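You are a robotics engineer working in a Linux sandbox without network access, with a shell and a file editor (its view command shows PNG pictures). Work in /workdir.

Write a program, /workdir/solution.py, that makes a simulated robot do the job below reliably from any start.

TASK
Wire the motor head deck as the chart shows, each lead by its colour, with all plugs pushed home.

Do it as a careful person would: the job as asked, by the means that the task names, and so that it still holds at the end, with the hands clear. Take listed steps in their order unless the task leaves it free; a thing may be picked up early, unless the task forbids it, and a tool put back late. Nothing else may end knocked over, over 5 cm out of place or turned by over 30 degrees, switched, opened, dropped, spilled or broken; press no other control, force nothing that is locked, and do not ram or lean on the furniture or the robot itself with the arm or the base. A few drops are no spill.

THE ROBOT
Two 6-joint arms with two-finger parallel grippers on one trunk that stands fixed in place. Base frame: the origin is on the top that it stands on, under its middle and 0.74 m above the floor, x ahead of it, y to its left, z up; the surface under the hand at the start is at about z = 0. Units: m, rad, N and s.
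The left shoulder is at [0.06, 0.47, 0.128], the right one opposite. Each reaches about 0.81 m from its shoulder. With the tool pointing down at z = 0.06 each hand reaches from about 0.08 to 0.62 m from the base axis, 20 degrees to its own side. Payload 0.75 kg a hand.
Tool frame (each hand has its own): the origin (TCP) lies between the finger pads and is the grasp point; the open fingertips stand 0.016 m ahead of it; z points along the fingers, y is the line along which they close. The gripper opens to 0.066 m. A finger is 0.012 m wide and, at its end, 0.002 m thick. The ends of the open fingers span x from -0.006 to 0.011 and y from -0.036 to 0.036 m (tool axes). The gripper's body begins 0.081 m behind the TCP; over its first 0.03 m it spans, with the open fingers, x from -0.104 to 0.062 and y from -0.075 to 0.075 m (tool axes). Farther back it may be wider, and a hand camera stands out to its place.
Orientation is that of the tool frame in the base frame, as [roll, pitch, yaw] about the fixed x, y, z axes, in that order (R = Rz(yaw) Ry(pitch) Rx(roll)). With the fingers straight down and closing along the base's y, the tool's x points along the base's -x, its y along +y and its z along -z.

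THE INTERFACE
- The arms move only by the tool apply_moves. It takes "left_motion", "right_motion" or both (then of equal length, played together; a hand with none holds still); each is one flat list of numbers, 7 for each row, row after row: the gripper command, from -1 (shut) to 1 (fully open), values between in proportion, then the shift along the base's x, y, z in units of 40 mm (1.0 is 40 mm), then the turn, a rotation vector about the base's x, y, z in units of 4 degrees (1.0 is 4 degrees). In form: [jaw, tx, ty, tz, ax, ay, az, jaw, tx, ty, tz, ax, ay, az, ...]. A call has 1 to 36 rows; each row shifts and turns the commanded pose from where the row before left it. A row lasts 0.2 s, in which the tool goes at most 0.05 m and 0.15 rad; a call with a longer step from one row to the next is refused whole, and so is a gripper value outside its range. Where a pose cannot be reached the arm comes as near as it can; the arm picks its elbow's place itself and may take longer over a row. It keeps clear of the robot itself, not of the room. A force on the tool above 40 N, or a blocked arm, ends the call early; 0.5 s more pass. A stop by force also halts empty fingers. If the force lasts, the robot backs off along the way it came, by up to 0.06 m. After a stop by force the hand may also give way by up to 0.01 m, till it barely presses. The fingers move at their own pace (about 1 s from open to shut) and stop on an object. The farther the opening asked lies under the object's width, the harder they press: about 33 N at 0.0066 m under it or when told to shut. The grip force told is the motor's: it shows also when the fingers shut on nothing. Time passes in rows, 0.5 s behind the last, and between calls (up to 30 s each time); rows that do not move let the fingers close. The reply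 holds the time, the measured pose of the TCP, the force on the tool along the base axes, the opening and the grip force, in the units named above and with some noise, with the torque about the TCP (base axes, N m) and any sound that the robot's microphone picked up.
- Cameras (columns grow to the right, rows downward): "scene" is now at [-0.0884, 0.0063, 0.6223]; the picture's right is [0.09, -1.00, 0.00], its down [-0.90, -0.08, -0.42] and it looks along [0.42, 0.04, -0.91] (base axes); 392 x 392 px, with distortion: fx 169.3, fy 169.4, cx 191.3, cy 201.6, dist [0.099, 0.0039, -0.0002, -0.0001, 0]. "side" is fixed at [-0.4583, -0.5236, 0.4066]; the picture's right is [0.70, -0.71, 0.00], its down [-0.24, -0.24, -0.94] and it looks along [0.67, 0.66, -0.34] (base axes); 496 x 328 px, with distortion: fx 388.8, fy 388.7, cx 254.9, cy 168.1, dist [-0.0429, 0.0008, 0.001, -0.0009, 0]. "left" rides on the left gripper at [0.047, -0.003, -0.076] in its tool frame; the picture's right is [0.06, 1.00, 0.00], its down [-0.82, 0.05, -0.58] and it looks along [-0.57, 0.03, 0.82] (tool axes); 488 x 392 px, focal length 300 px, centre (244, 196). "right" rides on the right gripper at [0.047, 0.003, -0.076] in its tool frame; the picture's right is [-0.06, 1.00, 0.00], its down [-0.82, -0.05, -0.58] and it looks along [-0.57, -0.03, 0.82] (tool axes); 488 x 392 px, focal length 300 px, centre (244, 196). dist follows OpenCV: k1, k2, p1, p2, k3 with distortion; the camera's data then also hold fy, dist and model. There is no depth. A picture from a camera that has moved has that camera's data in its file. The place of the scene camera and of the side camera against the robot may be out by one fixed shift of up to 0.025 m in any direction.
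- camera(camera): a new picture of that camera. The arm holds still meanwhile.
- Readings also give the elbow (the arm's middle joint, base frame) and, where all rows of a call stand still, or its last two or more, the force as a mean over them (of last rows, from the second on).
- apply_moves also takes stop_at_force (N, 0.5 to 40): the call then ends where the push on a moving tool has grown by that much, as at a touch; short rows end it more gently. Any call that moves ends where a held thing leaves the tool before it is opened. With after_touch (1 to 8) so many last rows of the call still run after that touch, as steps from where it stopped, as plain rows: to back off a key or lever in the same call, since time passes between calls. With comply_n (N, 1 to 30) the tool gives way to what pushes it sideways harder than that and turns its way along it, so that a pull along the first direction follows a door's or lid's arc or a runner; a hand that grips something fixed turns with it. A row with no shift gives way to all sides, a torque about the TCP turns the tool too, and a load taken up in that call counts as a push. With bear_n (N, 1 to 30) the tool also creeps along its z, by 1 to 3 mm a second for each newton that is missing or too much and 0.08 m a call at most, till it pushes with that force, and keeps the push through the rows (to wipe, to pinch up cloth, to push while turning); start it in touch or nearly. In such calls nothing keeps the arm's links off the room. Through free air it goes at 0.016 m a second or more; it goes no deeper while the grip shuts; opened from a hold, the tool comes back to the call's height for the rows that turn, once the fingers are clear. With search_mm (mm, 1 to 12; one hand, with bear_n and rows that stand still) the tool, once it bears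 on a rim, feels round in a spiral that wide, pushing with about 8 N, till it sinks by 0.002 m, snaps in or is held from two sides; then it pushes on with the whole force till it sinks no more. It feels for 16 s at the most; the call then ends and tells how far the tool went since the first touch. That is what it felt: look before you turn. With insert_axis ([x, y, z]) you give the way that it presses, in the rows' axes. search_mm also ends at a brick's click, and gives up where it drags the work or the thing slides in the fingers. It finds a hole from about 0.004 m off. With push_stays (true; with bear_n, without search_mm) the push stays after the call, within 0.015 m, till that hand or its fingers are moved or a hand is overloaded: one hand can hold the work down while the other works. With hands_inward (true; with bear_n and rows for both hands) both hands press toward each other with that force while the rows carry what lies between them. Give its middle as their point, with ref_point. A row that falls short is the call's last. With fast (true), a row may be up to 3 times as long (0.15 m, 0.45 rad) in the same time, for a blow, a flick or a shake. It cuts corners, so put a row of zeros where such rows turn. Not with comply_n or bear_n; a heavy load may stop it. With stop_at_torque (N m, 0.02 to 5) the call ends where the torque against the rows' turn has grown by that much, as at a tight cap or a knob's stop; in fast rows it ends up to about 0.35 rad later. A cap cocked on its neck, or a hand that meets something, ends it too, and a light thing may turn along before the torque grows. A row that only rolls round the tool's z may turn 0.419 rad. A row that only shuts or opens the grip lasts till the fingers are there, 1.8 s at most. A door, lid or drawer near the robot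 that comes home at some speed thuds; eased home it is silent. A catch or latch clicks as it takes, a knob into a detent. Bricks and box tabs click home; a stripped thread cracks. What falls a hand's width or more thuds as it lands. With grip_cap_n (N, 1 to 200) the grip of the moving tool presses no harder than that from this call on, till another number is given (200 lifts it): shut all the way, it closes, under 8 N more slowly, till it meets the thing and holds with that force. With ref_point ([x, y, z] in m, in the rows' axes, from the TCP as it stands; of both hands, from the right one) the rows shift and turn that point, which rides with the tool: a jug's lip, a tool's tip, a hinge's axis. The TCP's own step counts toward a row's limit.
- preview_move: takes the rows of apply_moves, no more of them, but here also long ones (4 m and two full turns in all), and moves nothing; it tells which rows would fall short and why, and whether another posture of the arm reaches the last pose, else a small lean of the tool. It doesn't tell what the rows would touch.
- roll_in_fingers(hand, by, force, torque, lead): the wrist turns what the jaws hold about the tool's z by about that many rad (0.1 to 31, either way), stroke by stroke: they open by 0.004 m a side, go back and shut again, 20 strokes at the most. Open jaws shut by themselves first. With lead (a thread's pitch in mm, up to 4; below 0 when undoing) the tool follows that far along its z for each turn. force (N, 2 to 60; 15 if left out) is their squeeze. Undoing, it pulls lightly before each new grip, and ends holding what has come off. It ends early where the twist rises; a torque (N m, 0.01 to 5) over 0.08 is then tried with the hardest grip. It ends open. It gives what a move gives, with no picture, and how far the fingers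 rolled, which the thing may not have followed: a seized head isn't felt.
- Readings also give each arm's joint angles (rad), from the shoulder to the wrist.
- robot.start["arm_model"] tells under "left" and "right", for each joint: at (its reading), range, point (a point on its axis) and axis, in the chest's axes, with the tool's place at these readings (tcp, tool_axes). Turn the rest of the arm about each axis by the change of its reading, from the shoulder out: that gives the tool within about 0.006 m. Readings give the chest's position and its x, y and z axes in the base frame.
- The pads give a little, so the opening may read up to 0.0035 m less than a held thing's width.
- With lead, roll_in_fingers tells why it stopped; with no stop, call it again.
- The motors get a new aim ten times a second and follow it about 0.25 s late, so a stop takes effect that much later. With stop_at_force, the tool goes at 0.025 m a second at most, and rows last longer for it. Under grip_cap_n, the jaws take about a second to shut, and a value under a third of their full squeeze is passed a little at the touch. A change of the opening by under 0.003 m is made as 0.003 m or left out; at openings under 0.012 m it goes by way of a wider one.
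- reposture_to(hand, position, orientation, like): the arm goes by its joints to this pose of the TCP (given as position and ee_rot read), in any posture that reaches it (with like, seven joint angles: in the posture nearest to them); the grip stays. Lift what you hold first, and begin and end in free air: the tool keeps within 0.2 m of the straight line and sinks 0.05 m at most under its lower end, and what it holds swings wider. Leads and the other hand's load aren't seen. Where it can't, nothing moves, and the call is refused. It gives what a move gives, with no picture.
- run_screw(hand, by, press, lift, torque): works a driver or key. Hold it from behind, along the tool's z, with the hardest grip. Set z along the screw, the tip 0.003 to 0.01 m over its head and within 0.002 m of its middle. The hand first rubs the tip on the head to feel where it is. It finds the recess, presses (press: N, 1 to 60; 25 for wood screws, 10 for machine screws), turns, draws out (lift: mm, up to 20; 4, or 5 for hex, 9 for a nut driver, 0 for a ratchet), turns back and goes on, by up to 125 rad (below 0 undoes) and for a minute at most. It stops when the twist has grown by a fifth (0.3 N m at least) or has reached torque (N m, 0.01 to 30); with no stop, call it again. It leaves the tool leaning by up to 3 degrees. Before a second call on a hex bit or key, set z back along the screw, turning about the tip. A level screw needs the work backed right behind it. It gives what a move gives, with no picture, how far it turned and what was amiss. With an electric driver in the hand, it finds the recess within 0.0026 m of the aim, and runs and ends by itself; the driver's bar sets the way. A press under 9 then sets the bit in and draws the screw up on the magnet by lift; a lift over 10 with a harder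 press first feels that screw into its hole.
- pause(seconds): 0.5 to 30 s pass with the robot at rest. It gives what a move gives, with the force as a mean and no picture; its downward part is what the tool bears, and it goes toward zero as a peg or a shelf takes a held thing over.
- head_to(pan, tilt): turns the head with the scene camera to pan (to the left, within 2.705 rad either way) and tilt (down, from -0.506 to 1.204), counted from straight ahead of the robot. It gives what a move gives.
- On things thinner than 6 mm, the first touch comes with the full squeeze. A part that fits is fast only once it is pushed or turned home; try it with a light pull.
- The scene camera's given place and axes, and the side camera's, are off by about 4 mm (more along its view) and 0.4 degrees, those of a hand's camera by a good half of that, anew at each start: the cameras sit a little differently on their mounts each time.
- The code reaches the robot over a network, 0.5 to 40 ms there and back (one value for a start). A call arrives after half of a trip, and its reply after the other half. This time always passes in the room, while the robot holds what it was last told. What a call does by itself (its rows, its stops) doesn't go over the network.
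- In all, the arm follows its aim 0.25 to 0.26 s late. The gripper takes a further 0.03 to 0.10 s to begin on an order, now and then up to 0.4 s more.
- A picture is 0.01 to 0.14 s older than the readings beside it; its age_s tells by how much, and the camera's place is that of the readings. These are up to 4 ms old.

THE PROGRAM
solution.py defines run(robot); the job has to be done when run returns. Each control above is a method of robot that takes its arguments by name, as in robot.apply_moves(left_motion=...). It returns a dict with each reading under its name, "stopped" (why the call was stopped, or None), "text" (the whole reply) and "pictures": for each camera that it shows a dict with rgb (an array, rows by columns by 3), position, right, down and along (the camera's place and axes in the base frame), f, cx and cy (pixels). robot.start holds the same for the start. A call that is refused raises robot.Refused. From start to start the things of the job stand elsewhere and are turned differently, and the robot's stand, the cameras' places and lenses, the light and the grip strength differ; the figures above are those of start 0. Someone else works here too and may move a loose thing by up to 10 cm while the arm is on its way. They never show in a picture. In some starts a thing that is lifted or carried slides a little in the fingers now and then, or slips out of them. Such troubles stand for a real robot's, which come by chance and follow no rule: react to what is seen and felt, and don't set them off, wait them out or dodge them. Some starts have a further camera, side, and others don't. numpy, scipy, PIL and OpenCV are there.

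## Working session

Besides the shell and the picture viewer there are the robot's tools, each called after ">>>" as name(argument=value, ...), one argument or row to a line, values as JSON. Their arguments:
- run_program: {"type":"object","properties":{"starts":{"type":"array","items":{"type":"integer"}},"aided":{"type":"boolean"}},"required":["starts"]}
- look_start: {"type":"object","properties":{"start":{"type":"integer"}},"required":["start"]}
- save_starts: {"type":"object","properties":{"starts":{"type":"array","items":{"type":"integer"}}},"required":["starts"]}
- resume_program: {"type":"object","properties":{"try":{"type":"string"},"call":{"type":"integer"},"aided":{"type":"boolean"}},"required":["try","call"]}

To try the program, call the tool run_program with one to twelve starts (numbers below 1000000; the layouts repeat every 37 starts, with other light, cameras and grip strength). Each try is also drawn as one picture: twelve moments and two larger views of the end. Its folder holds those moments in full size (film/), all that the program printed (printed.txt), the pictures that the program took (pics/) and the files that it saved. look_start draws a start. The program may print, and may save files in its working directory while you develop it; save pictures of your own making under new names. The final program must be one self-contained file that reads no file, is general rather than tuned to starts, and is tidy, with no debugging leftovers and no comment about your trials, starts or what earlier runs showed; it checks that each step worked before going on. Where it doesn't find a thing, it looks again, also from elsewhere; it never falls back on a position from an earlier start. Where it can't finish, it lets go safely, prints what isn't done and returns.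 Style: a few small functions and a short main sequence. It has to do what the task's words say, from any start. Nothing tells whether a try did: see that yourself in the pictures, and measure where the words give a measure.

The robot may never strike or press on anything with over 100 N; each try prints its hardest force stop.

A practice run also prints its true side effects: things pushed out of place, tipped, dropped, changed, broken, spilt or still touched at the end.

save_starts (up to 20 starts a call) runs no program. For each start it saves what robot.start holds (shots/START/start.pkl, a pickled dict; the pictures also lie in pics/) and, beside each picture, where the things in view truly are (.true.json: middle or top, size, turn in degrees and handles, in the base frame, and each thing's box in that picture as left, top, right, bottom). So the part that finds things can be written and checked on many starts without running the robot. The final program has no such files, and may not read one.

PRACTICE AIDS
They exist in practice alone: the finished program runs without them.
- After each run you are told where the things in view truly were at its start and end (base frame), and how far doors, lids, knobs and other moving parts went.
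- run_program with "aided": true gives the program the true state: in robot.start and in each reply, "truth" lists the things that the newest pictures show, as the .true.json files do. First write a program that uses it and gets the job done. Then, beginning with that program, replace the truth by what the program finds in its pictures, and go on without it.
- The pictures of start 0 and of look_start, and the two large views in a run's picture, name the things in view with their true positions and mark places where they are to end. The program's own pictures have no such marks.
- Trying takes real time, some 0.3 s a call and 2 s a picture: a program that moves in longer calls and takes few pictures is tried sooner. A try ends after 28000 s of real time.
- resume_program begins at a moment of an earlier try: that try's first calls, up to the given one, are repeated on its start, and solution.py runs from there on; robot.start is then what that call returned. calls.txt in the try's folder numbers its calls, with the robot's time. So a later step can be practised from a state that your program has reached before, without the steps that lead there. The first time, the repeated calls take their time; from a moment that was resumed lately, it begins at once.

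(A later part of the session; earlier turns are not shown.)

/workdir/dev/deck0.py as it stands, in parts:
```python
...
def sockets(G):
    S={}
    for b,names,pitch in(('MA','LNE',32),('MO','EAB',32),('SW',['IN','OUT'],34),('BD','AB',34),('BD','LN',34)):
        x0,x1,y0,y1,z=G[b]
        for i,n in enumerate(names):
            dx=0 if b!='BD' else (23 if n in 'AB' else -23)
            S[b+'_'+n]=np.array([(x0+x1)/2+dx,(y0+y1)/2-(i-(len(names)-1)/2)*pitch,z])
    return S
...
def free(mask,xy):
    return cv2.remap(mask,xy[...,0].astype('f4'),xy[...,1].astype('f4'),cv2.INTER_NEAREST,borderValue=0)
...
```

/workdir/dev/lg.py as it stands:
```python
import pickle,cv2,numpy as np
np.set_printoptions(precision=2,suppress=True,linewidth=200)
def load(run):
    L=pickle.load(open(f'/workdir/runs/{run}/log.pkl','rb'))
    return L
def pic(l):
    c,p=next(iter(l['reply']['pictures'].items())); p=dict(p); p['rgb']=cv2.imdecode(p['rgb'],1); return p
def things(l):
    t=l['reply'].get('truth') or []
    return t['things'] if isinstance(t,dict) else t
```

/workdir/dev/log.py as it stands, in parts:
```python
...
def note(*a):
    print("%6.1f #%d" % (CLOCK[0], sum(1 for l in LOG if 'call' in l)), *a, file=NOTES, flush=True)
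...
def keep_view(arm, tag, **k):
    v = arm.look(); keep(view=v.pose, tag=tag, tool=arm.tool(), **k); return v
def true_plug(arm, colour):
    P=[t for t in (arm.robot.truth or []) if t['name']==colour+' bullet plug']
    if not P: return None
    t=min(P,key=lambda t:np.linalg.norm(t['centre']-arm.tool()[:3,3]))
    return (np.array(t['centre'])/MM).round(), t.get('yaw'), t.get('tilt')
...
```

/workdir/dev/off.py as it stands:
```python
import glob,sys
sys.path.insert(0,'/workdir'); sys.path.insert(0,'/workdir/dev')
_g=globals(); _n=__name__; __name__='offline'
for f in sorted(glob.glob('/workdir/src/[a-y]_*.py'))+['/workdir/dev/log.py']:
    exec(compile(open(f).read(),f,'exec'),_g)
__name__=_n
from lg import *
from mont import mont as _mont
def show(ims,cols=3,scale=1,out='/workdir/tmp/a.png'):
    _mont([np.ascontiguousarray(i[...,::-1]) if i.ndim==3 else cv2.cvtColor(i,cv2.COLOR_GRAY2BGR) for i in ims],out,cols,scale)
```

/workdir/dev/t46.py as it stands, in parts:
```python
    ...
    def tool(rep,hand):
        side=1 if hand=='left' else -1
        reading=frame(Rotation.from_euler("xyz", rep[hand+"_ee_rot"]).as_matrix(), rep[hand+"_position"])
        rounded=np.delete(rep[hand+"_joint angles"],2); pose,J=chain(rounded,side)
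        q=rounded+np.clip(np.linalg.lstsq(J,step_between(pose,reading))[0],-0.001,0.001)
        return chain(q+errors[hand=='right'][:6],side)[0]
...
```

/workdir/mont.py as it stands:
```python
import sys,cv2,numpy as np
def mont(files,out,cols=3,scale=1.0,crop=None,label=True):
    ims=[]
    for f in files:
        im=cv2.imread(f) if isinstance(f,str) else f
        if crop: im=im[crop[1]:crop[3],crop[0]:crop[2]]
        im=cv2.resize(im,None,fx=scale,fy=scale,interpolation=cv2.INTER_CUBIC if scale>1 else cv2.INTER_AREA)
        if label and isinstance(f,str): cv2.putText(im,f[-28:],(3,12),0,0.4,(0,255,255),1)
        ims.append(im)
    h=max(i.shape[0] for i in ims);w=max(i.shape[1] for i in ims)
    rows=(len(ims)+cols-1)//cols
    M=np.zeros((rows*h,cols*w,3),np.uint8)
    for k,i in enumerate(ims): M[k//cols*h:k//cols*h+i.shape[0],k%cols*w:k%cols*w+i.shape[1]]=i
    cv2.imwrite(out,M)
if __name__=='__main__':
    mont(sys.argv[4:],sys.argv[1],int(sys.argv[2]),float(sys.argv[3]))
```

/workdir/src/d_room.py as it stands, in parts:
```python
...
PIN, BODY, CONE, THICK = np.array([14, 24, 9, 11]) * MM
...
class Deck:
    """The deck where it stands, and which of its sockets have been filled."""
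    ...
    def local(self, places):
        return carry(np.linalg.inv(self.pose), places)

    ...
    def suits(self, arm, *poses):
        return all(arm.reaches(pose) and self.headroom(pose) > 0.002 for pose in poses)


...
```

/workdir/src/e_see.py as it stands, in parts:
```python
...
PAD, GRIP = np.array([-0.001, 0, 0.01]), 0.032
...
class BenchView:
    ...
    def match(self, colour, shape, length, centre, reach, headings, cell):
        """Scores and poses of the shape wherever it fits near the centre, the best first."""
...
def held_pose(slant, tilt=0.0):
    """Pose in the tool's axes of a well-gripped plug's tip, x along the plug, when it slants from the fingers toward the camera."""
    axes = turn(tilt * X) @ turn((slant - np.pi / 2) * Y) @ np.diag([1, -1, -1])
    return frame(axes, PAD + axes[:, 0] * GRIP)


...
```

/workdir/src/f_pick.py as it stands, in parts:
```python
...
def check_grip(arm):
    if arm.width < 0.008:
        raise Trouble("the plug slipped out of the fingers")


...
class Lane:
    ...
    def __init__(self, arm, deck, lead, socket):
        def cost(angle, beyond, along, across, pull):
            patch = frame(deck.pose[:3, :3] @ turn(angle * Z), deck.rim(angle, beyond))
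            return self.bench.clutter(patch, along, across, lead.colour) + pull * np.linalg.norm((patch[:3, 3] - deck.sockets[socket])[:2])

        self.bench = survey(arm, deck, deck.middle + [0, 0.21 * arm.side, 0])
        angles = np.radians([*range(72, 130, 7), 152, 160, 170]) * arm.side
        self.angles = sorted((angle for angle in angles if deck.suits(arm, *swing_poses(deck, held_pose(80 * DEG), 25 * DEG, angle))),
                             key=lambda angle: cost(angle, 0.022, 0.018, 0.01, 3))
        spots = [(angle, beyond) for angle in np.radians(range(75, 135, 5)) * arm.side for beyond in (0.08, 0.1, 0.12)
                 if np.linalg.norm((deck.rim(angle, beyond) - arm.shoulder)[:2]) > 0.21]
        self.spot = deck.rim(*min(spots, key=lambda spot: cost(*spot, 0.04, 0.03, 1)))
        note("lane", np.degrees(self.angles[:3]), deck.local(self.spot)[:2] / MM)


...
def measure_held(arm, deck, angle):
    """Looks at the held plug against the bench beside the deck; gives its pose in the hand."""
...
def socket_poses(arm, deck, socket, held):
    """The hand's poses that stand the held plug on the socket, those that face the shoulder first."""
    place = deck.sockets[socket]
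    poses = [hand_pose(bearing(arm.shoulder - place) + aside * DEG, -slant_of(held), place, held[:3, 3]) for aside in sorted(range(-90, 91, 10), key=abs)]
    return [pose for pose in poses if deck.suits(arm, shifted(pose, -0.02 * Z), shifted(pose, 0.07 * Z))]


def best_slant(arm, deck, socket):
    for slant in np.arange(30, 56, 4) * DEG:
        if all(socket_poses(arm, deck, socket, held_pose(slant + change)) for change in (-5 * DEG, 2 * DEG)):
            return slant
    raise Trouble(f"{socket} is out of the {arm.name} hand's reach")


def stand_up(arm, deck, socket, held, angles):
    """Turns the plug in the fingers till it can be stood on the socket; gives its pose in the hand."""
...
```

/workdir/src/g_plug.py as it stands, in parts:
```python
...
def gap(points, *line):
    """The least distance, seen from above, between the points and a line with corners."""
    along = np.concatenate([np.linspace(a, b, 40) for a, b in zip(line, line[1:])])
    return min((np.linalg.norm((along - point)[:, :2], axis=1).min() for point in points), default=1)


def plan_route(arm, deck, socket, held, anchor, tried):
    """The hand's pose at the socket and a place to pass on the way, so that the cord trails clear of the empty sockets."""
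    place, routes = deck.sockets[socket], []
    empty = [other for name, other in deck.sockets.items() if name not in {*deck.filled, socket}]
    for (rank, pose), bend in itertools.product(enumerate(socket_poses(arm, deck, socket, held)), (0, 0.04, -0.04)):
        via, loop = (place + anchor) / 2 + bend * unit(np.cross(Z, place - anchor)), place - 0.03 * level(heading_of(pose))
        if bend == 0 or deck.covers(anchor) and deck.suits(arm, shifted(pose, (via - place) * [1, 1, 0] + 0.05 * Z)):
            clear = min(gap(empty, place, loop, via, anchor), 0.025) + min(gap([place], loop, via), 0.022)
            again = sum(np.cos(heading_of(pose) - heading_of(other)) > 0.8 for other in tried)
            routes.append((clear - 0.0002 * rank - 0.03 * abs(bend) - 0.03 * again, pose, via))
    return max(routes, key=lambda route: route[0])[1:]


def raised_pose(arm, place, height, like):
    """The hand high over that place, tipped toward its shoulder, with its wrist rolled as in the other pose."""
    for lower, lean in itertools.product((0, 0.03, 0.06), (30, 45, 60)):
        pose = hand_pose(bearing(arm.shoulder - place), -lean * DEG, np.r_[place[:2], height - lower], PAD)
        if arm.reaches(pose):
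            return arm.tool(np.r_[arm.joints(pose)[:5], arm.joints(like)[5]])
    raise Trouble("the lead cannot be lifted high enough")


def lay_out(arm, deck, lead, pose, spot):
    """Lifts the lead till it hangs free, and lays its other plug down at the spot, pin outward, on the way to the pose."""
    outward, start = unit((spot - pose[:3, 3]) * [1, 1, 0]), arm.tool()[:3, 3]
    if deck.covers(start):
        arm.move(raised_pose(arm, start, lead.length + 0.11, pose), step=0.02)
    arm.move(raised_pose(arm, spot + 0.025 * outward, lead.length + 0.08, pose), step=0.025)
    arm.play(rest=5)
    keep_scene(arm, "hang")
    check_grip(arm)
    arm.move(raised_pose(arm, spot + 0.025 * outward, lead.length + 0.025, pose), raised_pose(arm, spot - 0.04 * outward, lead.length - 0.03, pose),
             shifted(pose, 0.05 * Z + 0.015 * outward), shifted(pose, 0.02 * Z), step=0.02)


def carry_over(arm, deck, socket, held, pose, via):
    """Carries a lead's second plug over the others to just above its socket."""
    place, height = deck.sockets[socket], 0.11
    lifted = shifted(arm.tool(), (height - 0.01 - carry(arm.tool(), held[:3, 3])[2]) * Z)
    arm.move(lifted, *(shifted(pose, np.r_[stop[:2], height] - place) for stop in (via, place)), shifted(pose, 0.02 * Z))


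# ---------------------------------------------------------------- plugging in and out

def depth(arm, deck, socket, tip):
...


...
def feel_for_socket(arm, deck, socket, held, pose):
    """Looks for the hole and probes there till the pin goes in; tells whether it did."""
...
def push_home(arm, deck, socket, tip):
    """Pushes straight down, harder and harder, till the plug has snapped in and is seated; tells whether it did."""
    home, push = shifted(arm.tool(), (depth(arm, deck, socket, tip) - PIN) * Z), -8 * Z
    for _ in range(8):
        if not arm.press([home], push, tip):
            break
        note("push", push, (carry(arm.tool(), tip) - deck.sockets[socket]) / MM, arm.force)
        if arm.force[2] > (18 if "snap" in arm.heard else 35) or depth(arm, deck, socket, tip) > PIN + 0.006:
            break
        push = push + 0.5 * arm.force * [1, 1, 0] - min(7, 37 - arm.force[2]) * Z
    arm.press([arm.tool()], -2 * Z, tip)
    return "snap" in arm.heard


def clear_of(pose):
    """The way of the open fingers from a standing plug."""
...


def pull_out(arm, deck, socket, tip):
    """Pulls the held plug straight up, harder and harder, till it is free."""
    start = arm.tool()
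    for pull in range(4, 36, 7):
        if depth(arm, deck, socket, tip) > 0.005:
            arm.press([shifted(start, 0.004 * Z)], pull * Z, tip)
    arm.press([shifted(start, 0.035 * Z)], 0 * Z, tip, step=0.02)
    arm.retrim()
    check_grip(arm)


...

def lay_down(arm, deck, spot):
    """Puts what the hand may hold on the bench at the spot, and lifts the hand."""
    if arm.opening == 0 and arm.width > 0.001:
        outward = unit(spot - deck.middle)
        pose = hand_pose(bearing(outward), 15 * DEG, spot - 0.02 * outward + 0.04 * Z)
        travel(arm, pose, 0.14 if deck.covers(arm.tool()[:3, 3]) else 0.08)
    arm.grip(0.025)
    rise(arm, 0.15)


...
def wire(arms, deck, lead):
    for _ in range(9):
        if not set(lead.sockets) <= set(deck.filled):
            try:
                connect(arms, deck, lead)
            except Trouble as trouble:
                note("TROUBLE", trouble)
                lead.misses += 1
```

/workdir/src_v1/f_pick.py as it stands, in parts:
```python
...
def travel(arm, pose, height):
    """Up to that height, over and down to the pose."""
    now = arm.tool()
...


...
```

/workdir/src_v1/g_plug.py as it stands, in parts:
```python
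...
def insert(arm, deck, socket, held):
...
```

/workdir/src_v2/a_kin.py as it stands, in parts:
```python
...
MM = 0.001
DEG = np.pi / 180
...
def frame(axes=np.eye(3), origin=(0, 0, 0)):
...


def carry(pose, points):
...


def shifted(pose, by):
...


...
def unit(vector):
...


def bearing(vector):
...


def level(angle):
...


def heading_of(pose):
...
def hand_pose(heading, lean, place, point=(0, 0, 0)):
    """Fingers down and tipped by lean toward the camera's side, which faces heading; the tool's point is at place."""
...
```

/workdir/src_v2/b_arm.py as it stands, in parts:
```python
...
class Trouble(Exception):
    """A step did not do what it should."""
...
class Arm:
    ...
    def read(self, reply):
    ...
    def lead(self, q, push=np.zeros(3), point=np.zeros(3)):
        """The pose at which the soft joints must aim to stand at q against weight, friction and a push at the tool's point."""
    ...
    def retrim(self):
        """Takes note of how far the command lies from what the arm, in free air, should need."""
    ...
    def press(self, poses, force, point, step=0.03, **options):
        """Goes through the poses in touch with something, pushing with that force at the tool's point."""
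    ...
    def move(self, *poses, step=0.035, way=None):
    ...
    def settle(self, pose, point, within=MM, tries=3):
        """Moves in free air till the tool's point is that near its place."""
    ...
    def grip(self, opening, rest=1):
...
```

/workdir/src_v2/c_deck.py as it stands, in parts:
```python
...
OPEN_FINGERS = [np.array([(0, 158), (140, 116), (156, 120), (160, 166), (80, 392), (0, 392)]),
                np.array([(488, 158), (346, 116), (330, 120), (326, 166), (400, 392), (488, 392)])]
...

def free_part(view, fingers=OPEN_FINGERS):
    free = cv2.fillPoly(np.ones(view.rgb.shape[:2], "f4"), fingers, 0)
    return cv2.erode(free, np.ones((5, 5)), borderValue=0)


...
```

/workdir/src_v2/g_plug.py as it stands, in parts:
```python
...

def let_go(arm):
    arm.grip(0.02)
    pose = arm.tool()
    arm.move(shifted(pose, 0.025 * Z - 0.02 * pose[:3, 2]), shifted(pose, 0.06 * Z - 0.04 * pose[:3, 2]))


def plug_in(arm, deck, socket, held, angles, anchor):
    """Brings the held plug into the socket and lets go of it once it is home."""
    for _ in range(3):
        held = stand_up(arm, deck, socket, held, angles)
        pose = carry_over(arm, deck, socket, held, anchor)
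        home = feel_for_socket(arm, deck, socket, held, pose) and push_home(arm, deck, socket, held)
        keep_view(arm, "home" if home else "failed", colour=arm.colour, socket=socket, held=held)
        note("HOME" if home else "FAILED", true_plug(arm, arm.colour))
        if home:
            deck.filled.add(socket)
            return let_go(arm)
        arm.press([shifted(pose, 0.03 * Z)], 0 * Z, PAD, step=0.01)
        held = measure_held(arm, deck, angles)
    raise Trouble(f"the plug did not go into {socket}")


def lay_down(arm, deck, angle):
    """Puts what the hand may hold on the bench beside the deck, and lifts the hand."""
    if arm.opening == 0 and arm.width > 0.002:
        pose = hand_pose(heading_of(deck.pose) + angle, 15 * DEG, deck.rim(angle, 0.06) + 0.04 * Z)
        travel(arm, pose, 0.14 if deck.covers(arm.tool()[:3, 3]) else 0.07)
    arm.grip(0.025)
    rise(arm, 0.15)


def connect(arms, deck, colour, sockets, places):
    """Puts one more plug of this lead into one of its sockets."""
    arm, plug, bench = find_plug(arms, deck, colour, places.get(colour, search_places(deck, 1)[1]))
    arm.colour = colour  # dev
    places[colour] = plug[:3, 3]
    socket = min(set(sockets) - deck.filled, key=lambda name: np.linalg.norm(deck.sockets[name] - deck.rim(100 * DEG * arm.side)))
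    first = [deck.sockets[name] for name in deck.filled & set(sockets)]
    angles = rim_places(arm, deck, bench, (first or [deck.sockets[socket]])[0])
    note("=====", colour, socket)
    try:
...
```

View /workdir/tmp/a.png

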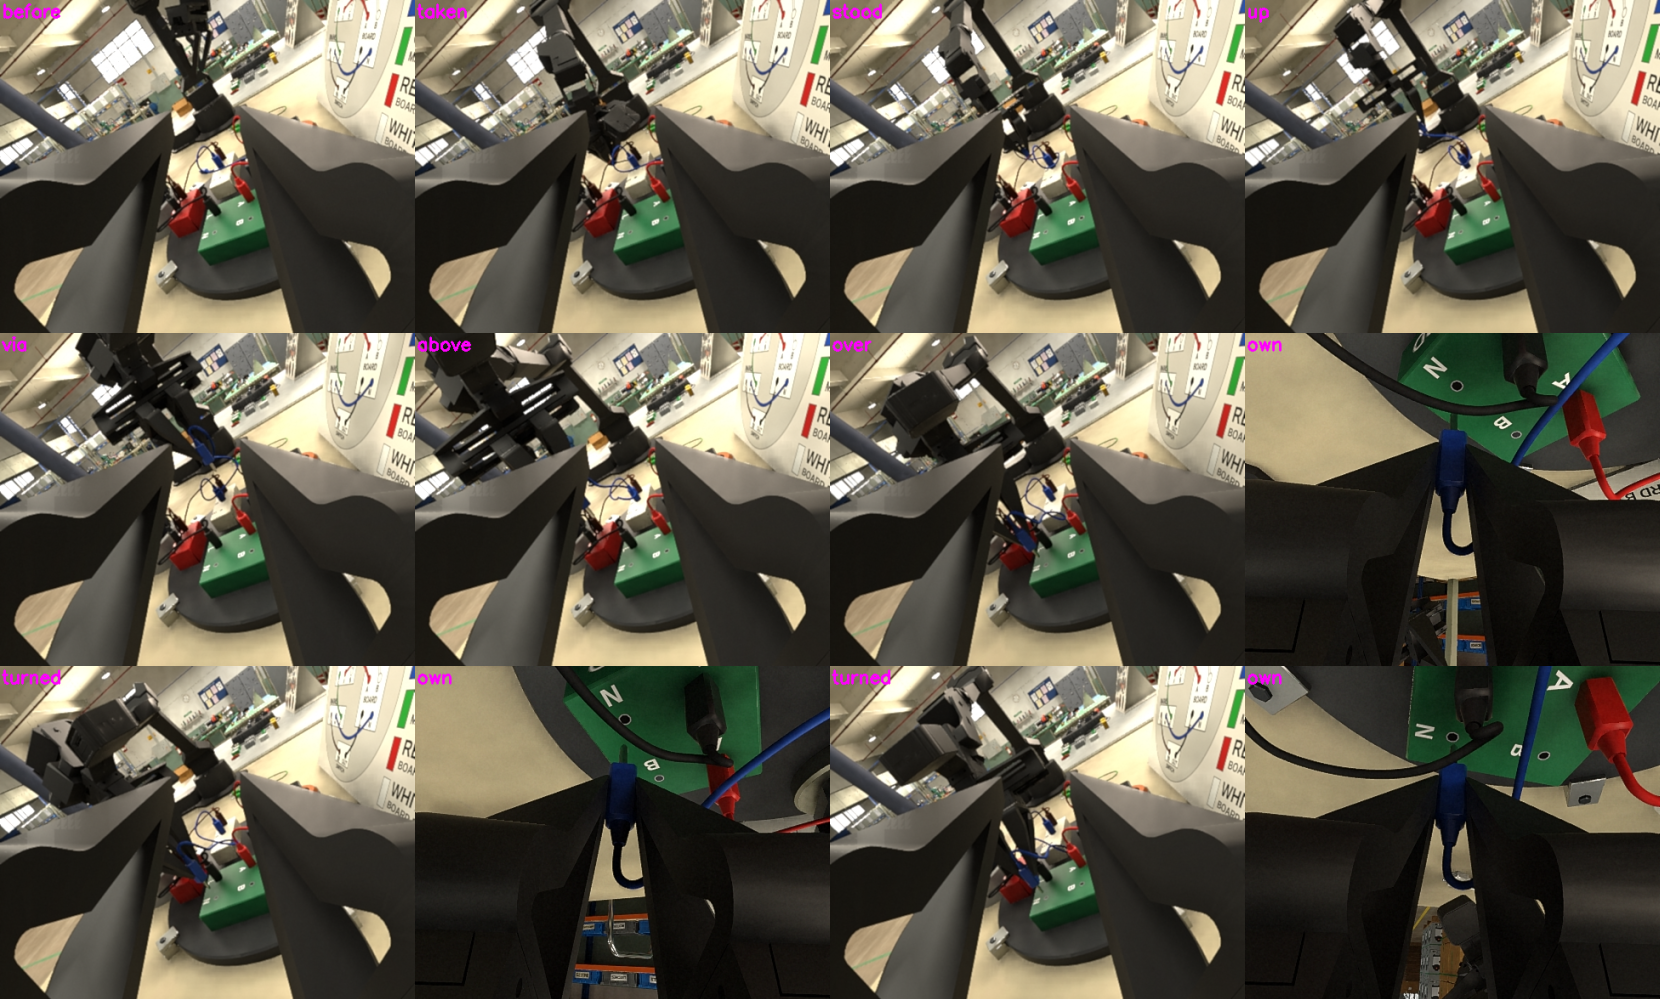

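```bash
cd /workdir && python3 - <<'E'
import sys; sys.path.insert(0,'dev')
from off import *
L=[l for l in load('025_start7') if 'call' in l]
def dump(a,b,col,h='left'):
    for i in range(a,b):
        r=L[i]['reply']
        if 't' not in r: continue
        P=[x for x in things(L[i]) if x['name']==col+' bullet plug']; p=np.array(r[h+'_position'])
        t=min(P,key=lambda x:np.linalg.norm(x['centre']-p)) if P else {}
        print(i+1,r['t'],(p/MM).round(1),np.array(r[h+'_ft_force']),r[h+'_gripper_width'],r[h+'_grip_force'],t.get('centre'),t.get('tilt'),r.get('heard',''))
dump(622,634,'green'); print(); dump(647,654,'green'); print(); dump(685,694,'green')
E
grep -B8 "does not sit" runs/025_start6/notes.txt | cut -c1-170 | grep -v -e lane -e survey -e probe
```

```text
623 665.0 [354.4  92.  125.8] [ 0.6 -1.1  1.6] 0.0209 0.0 [0.37, 0.088, 0.064] 1 
624 666.5 [362.9  85.2  81.5] [-0.3 -0.5  1.5] 0.0209 0.1 [0.37, 0.088, 0.064] 1 
625 667.9 [363.2  86.1  79.9] [-2.1  0.8  3.7] 0.0099 31.2 [0.37, 0.088, 0.064] 1 
626 668.6 [363.1  86.5  80.2] [  1.3  -3.2 -13.6] 0.0099 31.2 [0.37, 0.088, 0.064] 0 
627 669.3 [363.   86.6  81.3] [  1.   -1.6 -17.2] 0.0099 30.7 [0.37, 0.088, 0.065] 0 
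628 670.0 [363.1  86.6  81.5] [ -0.1  -0.4 -17.8] 0.0099 31.5 [0.37, 0.088, 0.065] 0 
629 670.7 [363.3  86.4  81.6] [ -1.8   0.3 -19.2] 0.0099 30.6 [0.37, 0.088, 0.066] 1 
630 671.5 [363.6  86.2  82.1] [ -1.6   1.6 -22.7] 0.0099 30.8 [0.37, 0.087, 0.066] 1 
631 672.6 [360.6  88.5  87.9] [  7.6  -9.4 -20.1] 0.0101 30.7 [0.369, 0.088, 0.068] 3 
632 673.5 [362.5  85.9 112.1] [-1.4  0.5 -2. ] 0.0209 0.0 [0.37, 0.088, 0.068] 1 
633 674.8 [345.9  94.4 228.4] [-0.2  0.7 -2. ] 0.0209 0.0 [0.37, 0.088, 0.068] 1 
634 675.5 [345.2  94.4 229.9] [ 0.1  0.5 -1.6] 0.0249 0.1 [0.37, 0.088, 0.068] 1 

648 690.8 [364.   85.8  85.3] [-0.3 -0.2  1.8] 0.0206 0.1 [0.37, 0.088, 0.068] 1 
649 692.3 [364.1  85.8  84.4] [-1.4  0.   5.4] 0.0099 30.9 [0.37, 0.088, 0.068] 1 
650 693.0 [363.9  85.9  84.6] [  2.2  -4.  -18. ] 0.0099 31.1 [0.369, 0.088, 0.068] 2 
651 693.8 [364.   85.9  85.4] [ -1.4   1.2 -13.6] 0.0099 31.2 [0.369, 0.088, 0.068] 2 
652 694.5 [369.   76.7 119.6] [-0.3  0.  -1.8] 0.0099 30.7 [0.375, 0.078, 0.103] 4 pop
653 695.2 [364.1  85.8 118.3] [-0.8  1.2 -2. ] 0.0099 31.0 [0.369, 0.088, 0.101] 1 
654 698.5 [359.4  93.6 369.4] [-3.3  2.3 -3.9] 0.0099 31.1 [0.361, 0.09, 0.353] 18 

686 731.5 [361.6  84.7  85.2] [ 0.2 -0.1  1. ] 0.0206 0.1 [0.37, 0.087, 0.064] 2 
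687 732.8 [362.9  86.4  84.3] [-1.6  1.2  3.7] 0.0099 31.0 [0.37, 0.088, 0.064] 1 
688 733.5 [362.8  86.7  84.5] [  0.9  -3.4 -13.3] 0.0099 31.2 [0.37, 0.088, 0.064] 0 
689 734.2 [362.7  87.1  84.4] [  2.5  -3.8 -18.2] 0.0099 31.0 [0.37, 0.088, 0.064] 1 
690 734.9 [362.8  87.1  84.7] [  1.4  -1.1 -19.7] 0.0099 31.4 [0.37, 0.088, 0.065] 1 
691 735.7 [363.2  86.2  86.8] [ -1.4   0.6 -21.3] 0.0099 30.8 [0.37, 0.087, 0.066] 1 
692 736.4 [363.3  86.3  87.3] [ -0.1  -2.6 -22.4] 0.0099 30.8 [0.37, 0.087, 0.067] 2 
693 737.5 [359.5  89.3  92.2] [  7.2 -10.7 -19.8] 0.0101 31.3 [0.369, 0.089, 0.067] 3 
694 738.4 [361.8  88.8 119.2] [ 0.1 -0.4 -2.6] 0.0212 0.1 [0.37, 0.088, 0.067] 1 
 185.1 #157 push [ -4.3  -3.9 -22. ] [ -0.2   -0.72 -14.51] [-2.   2.8 30.4]
 185.8 #159 HOME None
 191.3 #164 ===== white MOTOR B misses 0
 195.1 #168 white hover 0.79 [-0.79  0.88] -98
 198.9 #173 down [-1.37  1.58 -2.16] lean 0
 200.2 #174 width 12.5
 205.4 #178 TROUBLE the plug does not sit in the fingers as needed
--
 643.2 #589 push [-0. -0. -8.] [ 2.68 -1.94 -9.19] [-3.7  2.7 17.2]
 643.9 #590 push [ -1.85   1.35 -15.  ] [  2.48  -1.91 -10.01] [-0.5  5.  21.8]
 644.6 #591 push [ -2.1    3.85 -22.  ] [  2.17  -1.96 -12.4 ] [ 0.7 -2.9 28.6]
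 645.4 #592 push [ -1.75   2.4  -29.  ] [  2.15  -1.94 -12.88] [ 2.5 -5.1 35.8]
 646.3 #594 FAILED (array([308., -89.,  52.]), 179.0, 1)
 661.1 #605 held 3.6 slant 14 slid [ 2.19 -0.29  1.15] true slant 18 dz 2.6
 662.3 #607 held 3.7 slant 14 slid [ 2.19 -0.29  1.15] true slant 18 dz 3.2
 663.5 #609 held 3.7 slant 14 slid [ 2.19 -0.29  1.15] true slant 18 dz 2.2
 671.8 #612 TROUBLE the plug does not sit in the fingers as needed
 674.9 #614 ===== blue BOARD N misses 1
 677.5 #618 blue hover 0.76 [-0.24  1.09] -141
 679.9 #621 down [-1.15  0.63  0.11] lean 30
 681.3 #622 width 12.200000000000001
 690.0 #627 swing 107 [ 0.62  1.24 -0.27] [ 1.2 -1.4 -1.7]
 693.0 #632 held 5.2 slant 16 slid [-2.09 -0.48  4.81] true slant 15 dz -0.1
 701.1 #635 TROUBLE the plug does not sit in the fingers as needed
--
 814.3 #739 push [ -1.25   1.85 -15.  ] [ -0.61   0.95 -13.11] [ 3.4 -2.8 18.5]
 815.0 #741 HOME (array([370.,  88.,  64.]), -120.0, 1)
 820.3 #746 ===== green MAINS E misses 0
 824.1 #750 green hover 0.82 [2.45 1.48] 92
 826.3 #753 down [ 0.21 -1.38 -0.92] lean -10
 827.6 #754 width 12.5
 833.4 #758 TROUBLE the plug does not sit in the fingers as needed
```

```bash
cd /workdir && cat > dev/t58.py <<'E'
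# lay-out: hanging plug vs hand, and landing vs spot
from off import *
import re
for r in sorted(glob.glob('/workdir/runs/'+sys.argv[1])):
    name=r.split('/')[-1]; L=load(name); calls=[l for l in L if 'call' in l]; deck=Deck([l['deck'] for l in L if 'deck' in l][0])
    lines=[re.match(r'\s*([\d.]+) #(\d+) (.*)',l) for l in open(r+'/notes.txt')]; lines=[(int(m[2]),m[3]) for m in lines if m]
    for k,(n,t) in enumerate(lines):
        if t.startswith('lane'): spot=np.array([float(x) for x in re.findall(r'-?[\d.]+',t)[-2:]])
        if t.startswith('====='): col=t.split()[1]; sock=' '.join(t.split()[2:4])
        if t.startswith('route') and col!='white':
            aside=t.split()[1]
            for i in range(n,n+5):
                a=calls[i]['args']; h='left' if 'left_motion' in a else 'right'; m=np.reshape(a.get(h+'_motion',[0]*7),(-1,7))
                if len(m)==5 and not m[:,1:].any():
                    rep=calls[i]['reply']; T=frame(Rotation.from_euler('xyz',rep[h+'_ee_rot']).as_matrix(),rep[h+'_position'])
                    P=sorted([x for x in things(calls[i]) if x['name']==col+' bullet plug'],key=lambda x:x['centre'][2])
                    e=[m for m,tt in lines[k:] if tt.startswith(('HOME','FAILED'))][:1]
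                    if len(P)<2 or not e: break
                    Q=sorted([x for x in things(calls[e[0]-1]) if x['name']==col+' bullet plug'],key=lambda x:x['centre'][2])[0]
                    hang=np.array(P[0]['centre']); off=hang-np.array(P[1]['centre']); land=deck.local(Q['centre'])/MM
                    back=-(T@held_pose(30*DEG))[:3,0]
                    print(name[9:],col,aside,'back',back.round(2),'off',(off/MM).round(),'hang z',round(hang[2]/MM),'hang-spot',(deck.local(hang)[:2]/MM-spot).round(),'land-spot',(land[:2]-spot).round(),'land',land.round(),'yaw',Q.get('yaw'))
                    break
E
python3 dev/t58.py '02[15]*' | awk '!s[$1 $2 $3]++'
```

```text
0 black -10 back [ 0.08 -0.11  0.99] off [  19.   13. -230.] hang z 82 hang-spot [27. -8.] land-spot [40. 13.] land [  99. -207.    8.] yaw -167.0
0 black -90 back [-0.1  -0.72  0.69] off [   8.  -28. -246.] hang z 68 hang-spot [ 17. -47.] land-spot [  7. -25.] land [  66. -245.    7.] yaw 23.0
0 black -50 back [ 0.08 -0.56  0.82] off [  19.  -18. -240.] hang z 74 hang-spot [ 24. -39.] land-spot [ 16. -20.] land [  75. -240.    7.] yaw 22.0
0 black 30 back [-0.38  0.2   0.9 ] off [ -10.   28. -231.] hang z 83 hang-spot [0. 6.] land-spot [-3. 34.] land [  56. -186.    7.] yaw -152.0
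0 black -20 back [ 0.15 -0.29  0.95] off [  -1.  -18. -189.] hang z 125 hang-spot [  1. -41.] land-spot [ 0. 18.] land [  40. -207.    8.] yaw -38.0
0 black 20 back [-0.35  0.17  0.92] off [   7.    4. -182.] hang z 135 hang-spot [ 12. -22.] land-spot [-2. 38.] land [  38. -187.    7.] yaw -50.0
0 black 90 back [-0.75 -0.06  0.66] off [   1.    7. -188.] hang z 132 hang-spot [  6. -18.] land-spot [-20.  38.] land [  20. -187.    7.] yaw 2.0
0 blue -80 back [-0.69  0.31  0.65] off [ -34.    7. -283.] hang z 111 hang-spot [-49.  28.] land-spot [-49.   7.] land [-146.  213.    6.] yaw -175.0
0 blue 90 back [0.15 0.71 0.69] off [  13.   18. -284.] hang z 108 hang-spot [-4. 41.] land-spot [42. 34.] land [-54. 241.   7.] yaw 44.0
0 blue -40 back [-0.57  0.05  0.82] off [ -24.  -11. -278.] hang z 118 hang-spot [-38.  13.] land-spot [-35. -13.] land [-132.  193.    7.] yaw -67.0
1 brown 50 back [-0.13  0.69  0.71] off [  17.   24. -244.] hang z 98 hang-spot [ 9. 50.] land-spot [50. 55.] land [-28. 269.   6.] yaw 43.0
1 black 70 back [-0.63 -0.18  0.76] off [ -19.    1. -234.] hang z 80 hang-spot [-25. -21.] land-spot [-1.  9.] land [ -97. -198.    6.] yaw -53.0
2 brown 60 back [0.12 0.68 0.72] off [  22.   18. -239.] hang z 101 hang-spot [15. 40.] land-spot [51. 32.] land [-27. 246.   7.] yaw 32.0
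2 brown -90 back [-0.74  0.25  0.63] off [  22.    4. -179.] hang z 161 hang-spot [17. 32.] land-spot [ 55. -15.] land [-23. 199.   6.] yaw 72.0
2 brown 20 back [0.2  0.36 0.91] off [  -7.    5. -180.] hang z 161 hang-spot [-12.  26.] land-spot [  9. -64.] land [-69. 150.  15.] yaw -100.0
2 brown -50 back [-0.64  0.05  0.77] off [  21.   -2. -174.] hang z 167 hang-spot [18. 24.] land-spot [ 53. -43.] land [-25. 171.   9.] yaw 76.0
2 black 70 back [-0.69 -0.14  0.71] off [ -32.   19. -237.] hang z 78 hang-spot [-35.  -4.] land-spot [-28.  17.] land [-125. -189.    6.] yaw -19.0
3 brown 30 back [0.17 0.39 0.9 ] off [  24.    7. -233.] hang z 108 hang-spot [37. 29.] land-spot [50. -3.] land [ 70. 224.   7.] yaw -10.0
3 brown 70 back [0.04 0.68 0.73] off [  35.   28. -241.] hang z 101 hang-spot [51. 49.] land-spot [41. 23.] land [ 61. 250.   6.] yaw 14.0
3 black 70 back [-0.68 -0.12  0.72] off [ -32.   32. -233.] hang z 83 hang-spot [-45.   8.] land-spot [-28.  18.] land [-124. -189.    7.] yaw -107.0
4 black -60 back [ 0.12 -0.67  0.73] off [  23.  -27. -245.] hang z 74 hang-spot [ 27. -54.] land-spot [ 44. -36.] land [  24. -264.    6.] yaw 159.0
4 brown -70 back [-0.48  0.45  0.76] off [  -5.    2. -221.] hang z 121 hang-spot [-17.  24.] land-spot [-24. -25.] land [-121.  182.    6.] yaw 49.0
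4 red -50 back [ 0.   -0.64  0.76] off [ -22.  -32. -286.] hang z 66 hang-spot [-18. -55.] land-spot [ 19. -57.] land [  78. -277.    6.] yaw 28.0
4 blue -70 back [-0.48  0.43  0.77] off [ -38.    6. -262.] hang z 130 hang-spot [-48.  24.] land-spot [-34. -23.] land [-131.  184.    6.] yaw 46.0
4 green 40 back [0.26 0.52 0.81] off [  23.   40. -237.] hang z 89 hang-spot [25. 62.] land-spot [56. 17.] land [115. 237.   6.] yaw 7.0
5 black -10 back [ 0.05 -0.13  0.99] off [  43.  -22. -224.] hang z 87 hang-spot [ 51. -49.] land-spot [ 18. -22.] land [  37. -249.    6.] yaw 17.0
5 red -70 back [-0.11 -0.68  0.73] off [  37.  -50. -285.] hang z 64 hang-spot [ 35. -73.] land-spot [ 36. -52.] land [  36. -280.    6.] yaw 153.0
5 brown 70 back [0.15 0.64 0.76] off [  13.   20. -236.] hang z 103 hang-spot [ 4. 39.] land-spot [42. 29.] land [-55. 235.   6.] yaw 40.0
5 brown 20 back [0.1  0.36 0.93] off [  33.   21. -233.] hang z 110 hang-spot [38. 42.] land-spot [41. -5.] land [ 41. 223.   7.] yaw 2.0
5 blue 60 back [0.18 0.59 0.79] off [   6.   47. -276.] hang z 118 hang-spot [-4. 67.] land-spot [30. 27.] land [-67. 233.   7.] yaw -138.0
5 green 50 back [0.1  0.58 0.81] off [  14.   62. -234.] hang z 89 hang-spot [ 2. 85.] land-spot [29. 27.] land [-11. 252.   7.] yaw -141.0
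6 brown 60 back [0.1  0.63 0.77] off [  26.   33. -237.] hang z 105 hang-spot [18. 57.] land-spot [43. 28.] land [-35. 242.   6.] yaw -143.0
6 black -90 back [-0.19 -0.67  0.72] off [ -13.  -20. -247.] hang z 65 hang-spot [ -5. -41.] land-spot [-19. -22.] land [   0. -249.    6.] yaw -158.0
6 red -20 back [ 0.06 -0.39  0.92] off [  13.   -1. -268.] hang z 77 hang-spot [ 16. -24.] land-spot [ 44. -12.] land [ 103. -232.    8.] yaw -154.0
6 blue 60 back [0.18 0.57 0.8 ] off [   8.   38. -271.] hang z 126 hang-spot [-6. 58.] land-spot [29. 22.] land [-67. 228.   8.] yaw -149.0
6 green 20 back [0.08 0.31 0.95] off [  25.   36. -228.] hang z 94 hang-spot [28. 55.] land-spot [34. 23.] land [ 93. 243.   7.] yaw -176.0
7 brown 60 back [0.05 0.69 0.72] off [  30.   16. -244.] hang z 97 hang-spot [29. 42.] land-spot [51. 50.] land [-27. 265.   7.] yaw 34.0
7 black -80 back [-0.04 -0.74  0.67] off [  21.  -28. -241.] hang z 73 hang-spot [ 20. -48.] land-spot [ 39. -45.] land [  -0. -269.    9.] yaw 107.0
7 red -30 back [ 0.05 -0.56  0.83] off [   7.   -1. -274.] hang z 74 hang-spot [ 20. -22.] land-spot [ 56. -17.] land [ 115. -237.    6.] yaw -168.0
7 blue 60 back [0.12 0.67 0.74] off [  14.   44. -281.] hang z 115 hang-spot [ 9. 66.] land-spot [35. 31.] land [-62. 237.   9.] yaw 152.0
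7 green 20 back [0.06 0.42 0.9 ] off [  15.   43. -234.] hang z 92 hang-spot [25. 69.] land-spot [69. 16.] land [128. 236.   6.] yaw 5.0
```

```bash
cd /workdir && cp -r src src_v3 && python3 - <<'E'
p='src/g_plug.py'; s=open(p).read()
a=s.index('def plan_route'); b=s.index('def raised_pose')
s=s[:a]+'''def choose_pose(arm, deck, socket, held, anchor, tried):
    """The hand's pose at the socket from which the cord runs to its anchor clear of this socket and of the empty ones."""
    def merit(pose):
        loop = place - 0.03 * level(heading_of(pose))
        again = sum(np.cos(heading_of(pose) - heading_of(other)) > 0.8 for other in tried)
        facing = level(heading_of(pose)) @ level(bearing(arm.shoulder - place))
        return min(gap(empty, place, loop, anchor), 0.015) + min(gap([place], loop, anchor), 0.022) + 0.004 * facing - 0.03 * again

    place, empty = deck.sockets[socket], [other for name, other in deck.sockets.items() if name not in {*deck.filled, socket}]
    return max(socket_poses(arm, deck, socket, held), key=merit)


'''+s[b:]
s=s.replace('''    outward, start = unit((spot - pose[:3, 3]) * [1, 1, 0]), arm.tool()[:3, 3]
''','''    outward, start = unit((spot - pose[:3, 3]) * [1, 1, 0]), arm.tool()[:3, 3]
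    spot = spot + 0.04 * level(heading_of(pose))
''')
a=s.index('def carry_over'); b=s.index('# ---------------------------------------------------------------- plugging in')
s=s[:a]+'''def carry_over(arm, deck, socket, held, pose, anchor):
    """Carries a lead's second plug to just above its socket, past the first on the side that keeps the cord behind the fingers."""
    place, here = deck.sockets[socket], carry(arm.tool(), held[:3, 3])
    over = [shifted(pose, np.r_[stop[:2], 0.11] - place) for stop in (here, *(anchor + far * level(heading_of(pose)) for far in (0.07, 0.05, 0.03)), place)]
    start, passes = ([stop for stop in stops if deck.suits(arm, stop)][:1] for stops in (over[:1], over[1:-1]))
    arm.move(shifted(arm.tool(), (0.1 - here[2]) * Z), *start, *passes, over[-1], shifted(pose, 0.02 * Z))


'''+s[b:]
s=s.replace('''(18 if "snap" in arm.heard else 35)''','''(28 if "snap" in arm.heard else 35)''').replace("for _ in range(8):\n        if not arm.press([home]","for _ in range(9):\n        if not arm.press([home]")
a=s.index('def pull_out'); b=s.index('def lay_down')
s=s[:a]+'''def let_go(arm):
    arm.grip(0.02)
    arm.move(*clear_of(arm.tool()))


def pull_out(arm, deck, socket, tip):
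    """Pulls the held plug straight up, harder and harder, till it is free."""
    start = arm.tool()
    for pull in range(4, 36, 7):
        if depth(arm, deck, socket, tip) > 0.005:
            arm.press([shifted(start, 0.004 * Z)], pull * Z, tip)
    arm.press([shifted(start, 0.035 * Z)], 0 * Z, tip, step=0.02)
    arm.retrim()


def grip_standing(arm, deck, socket):
    """Grips the plug that stands in the socket; gives its pose in the hand."""
    held, before = held_pose(best_slant(arm, deck, socket)), deck.filled[socket]
    pose = shifted(max(socket_poses(arm, deck, socket, held), key=lambda pose: pose[:2, 0] @ before[:2, 0]), -PIN * Z)
    near, far = clear_of(pose)
    arm.opening = 0.021
    travel(arm, far, 0.17)
    arm.settle(near, PAD)
    arm.press([pose], 0 * Z, PAD, step=0.01)
    arm.grip(0, 3)
    note("unplug", (arm.tool() - pose)[:3, 3] / MM, arm.width / MM)
    if not 0.0085 < arm.width < 0.013:
        let_go(arm)
        raise Trouble(f"the plug in {socket} could not be gripped")
    return frame(held[:3, :3], carry(np.linalg.inv(arm.tool()), deck.sockets[socket] - PIN * Z) * [1, 0, 1])


def unplug(arm, deck, socket):
    """Takes a plug out of its socket again and gives its pose in the hand; one that will not come is pushed back home."""
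    arm.heard = ""
    for _ in range(3):
        held = grip_standing(arm, deck, socket)
        pull_out(arm, deck, socket, held[:3, 3])
        if "pop" in arm.heard:
            note("pulled", true_plug(arm, arm.colour))
            del deck.filled[socket]
            return held
        let_go(arm)
    push_home(arm, deck, socket, grip_standing(arm, deck, socket)[:3, 3])
    let_go(arm)
    raise Trouble(f"the plug did not come out of {socket}")


def plug_in(arm, deck, lead, socket, held, lane):
    """Brings the held plug into the socket and lets go of it once it is home."""
    first, tried = [deck.sockets[name] for name in lead.sockets if name in deck.filled], []
    for attempt in range(4):
        check_grip(arm)
        if attempt:
            held = measure_held(arm, deck, lane.angles[0])
        held = stand_up(arm, deck, socket, held, lane.angles)
        pose = choose_pose(arm, deck, socket, held, first[0] if first else lane.spot, tried)
        note("route", round(np.degrees(heading_of(pose) - bearing(arm.shoulder - deck.sockets[socket]) + np.pi) % 360 - 180))
        if first:
            carry_over(arm, deck, socket, held, pose, first[0])
        else:
            lay_out(arm, deck, lead, pose, lane.spot)
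        lead.place, arm.heard = lane.spot, ""
        home = feel_for_socket(arm, deck, socket, held, pose) and push_home(arm, deck, socket, held[:3, 3])
        keep_view(arm, "home" if home else "failed", colour=arm.colour, socket=socket, held=held)
        note("HOME" if home else "FAILED", true_plug(arm, arm.colour))
        if home:
            deck.filled[socket] = pose
            return let_go(arm)
        pull_out(arm, deck, socket, held[:3, 3])
        tried.append(pose)
    raise Trouble(f"the plug did not go into {socket}")


'''+s[b:]
s=s.replace("pose = hand_pose(bearing(outward), 15 * DEG, spot - 0.02 * outward + 0.04 * Z)","pose = hand_pose(bearing(outward), 15 * DEG, spot - 0.02 * outward + 0.04 * Z)")
open(p,'w').write(s)
p='src/f_pick.py'; s=open(p).read()
s=s.replace("np.radians(range(75, 135, 5))","np.radians(range(85, 135, 5))")
open(p,'w').write(s)
p='src/c_deck.py'; s=open(p).read()
s=s.replace("def free_part(view, fingers=OPEN_FINGERS):","def free_part(view):").replace('"f4"), fingers, 0)','"f4"), OPEN_FINGERS, 0)')
open(p,'w').write(s)
E
grep -n "ROUGHLY_BARE" src/*.py; ./build.sh dev/log.py dev/f6.py
```

```text
src/e_see.py:10:BARE, ROUGHLY_BARE = [(0, 0, -0.3), (0, 0, 0), (0.08, 0.07, 0.3)], [(0, 0, -0.01), (0, 0, 0), (0.21, 0.3, 0.8)]
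src/e_see.py:34:    weight = cv2.erode(shown * likeness(seen - usual, ROUGHLY_BARE) ** 2, np.ones((5, 5)))
src/e_see.py:131:    bare = likeness(seen - bench_tint(seen[:, 30:115, 190:300]), ROUGHLY_BARE)
```

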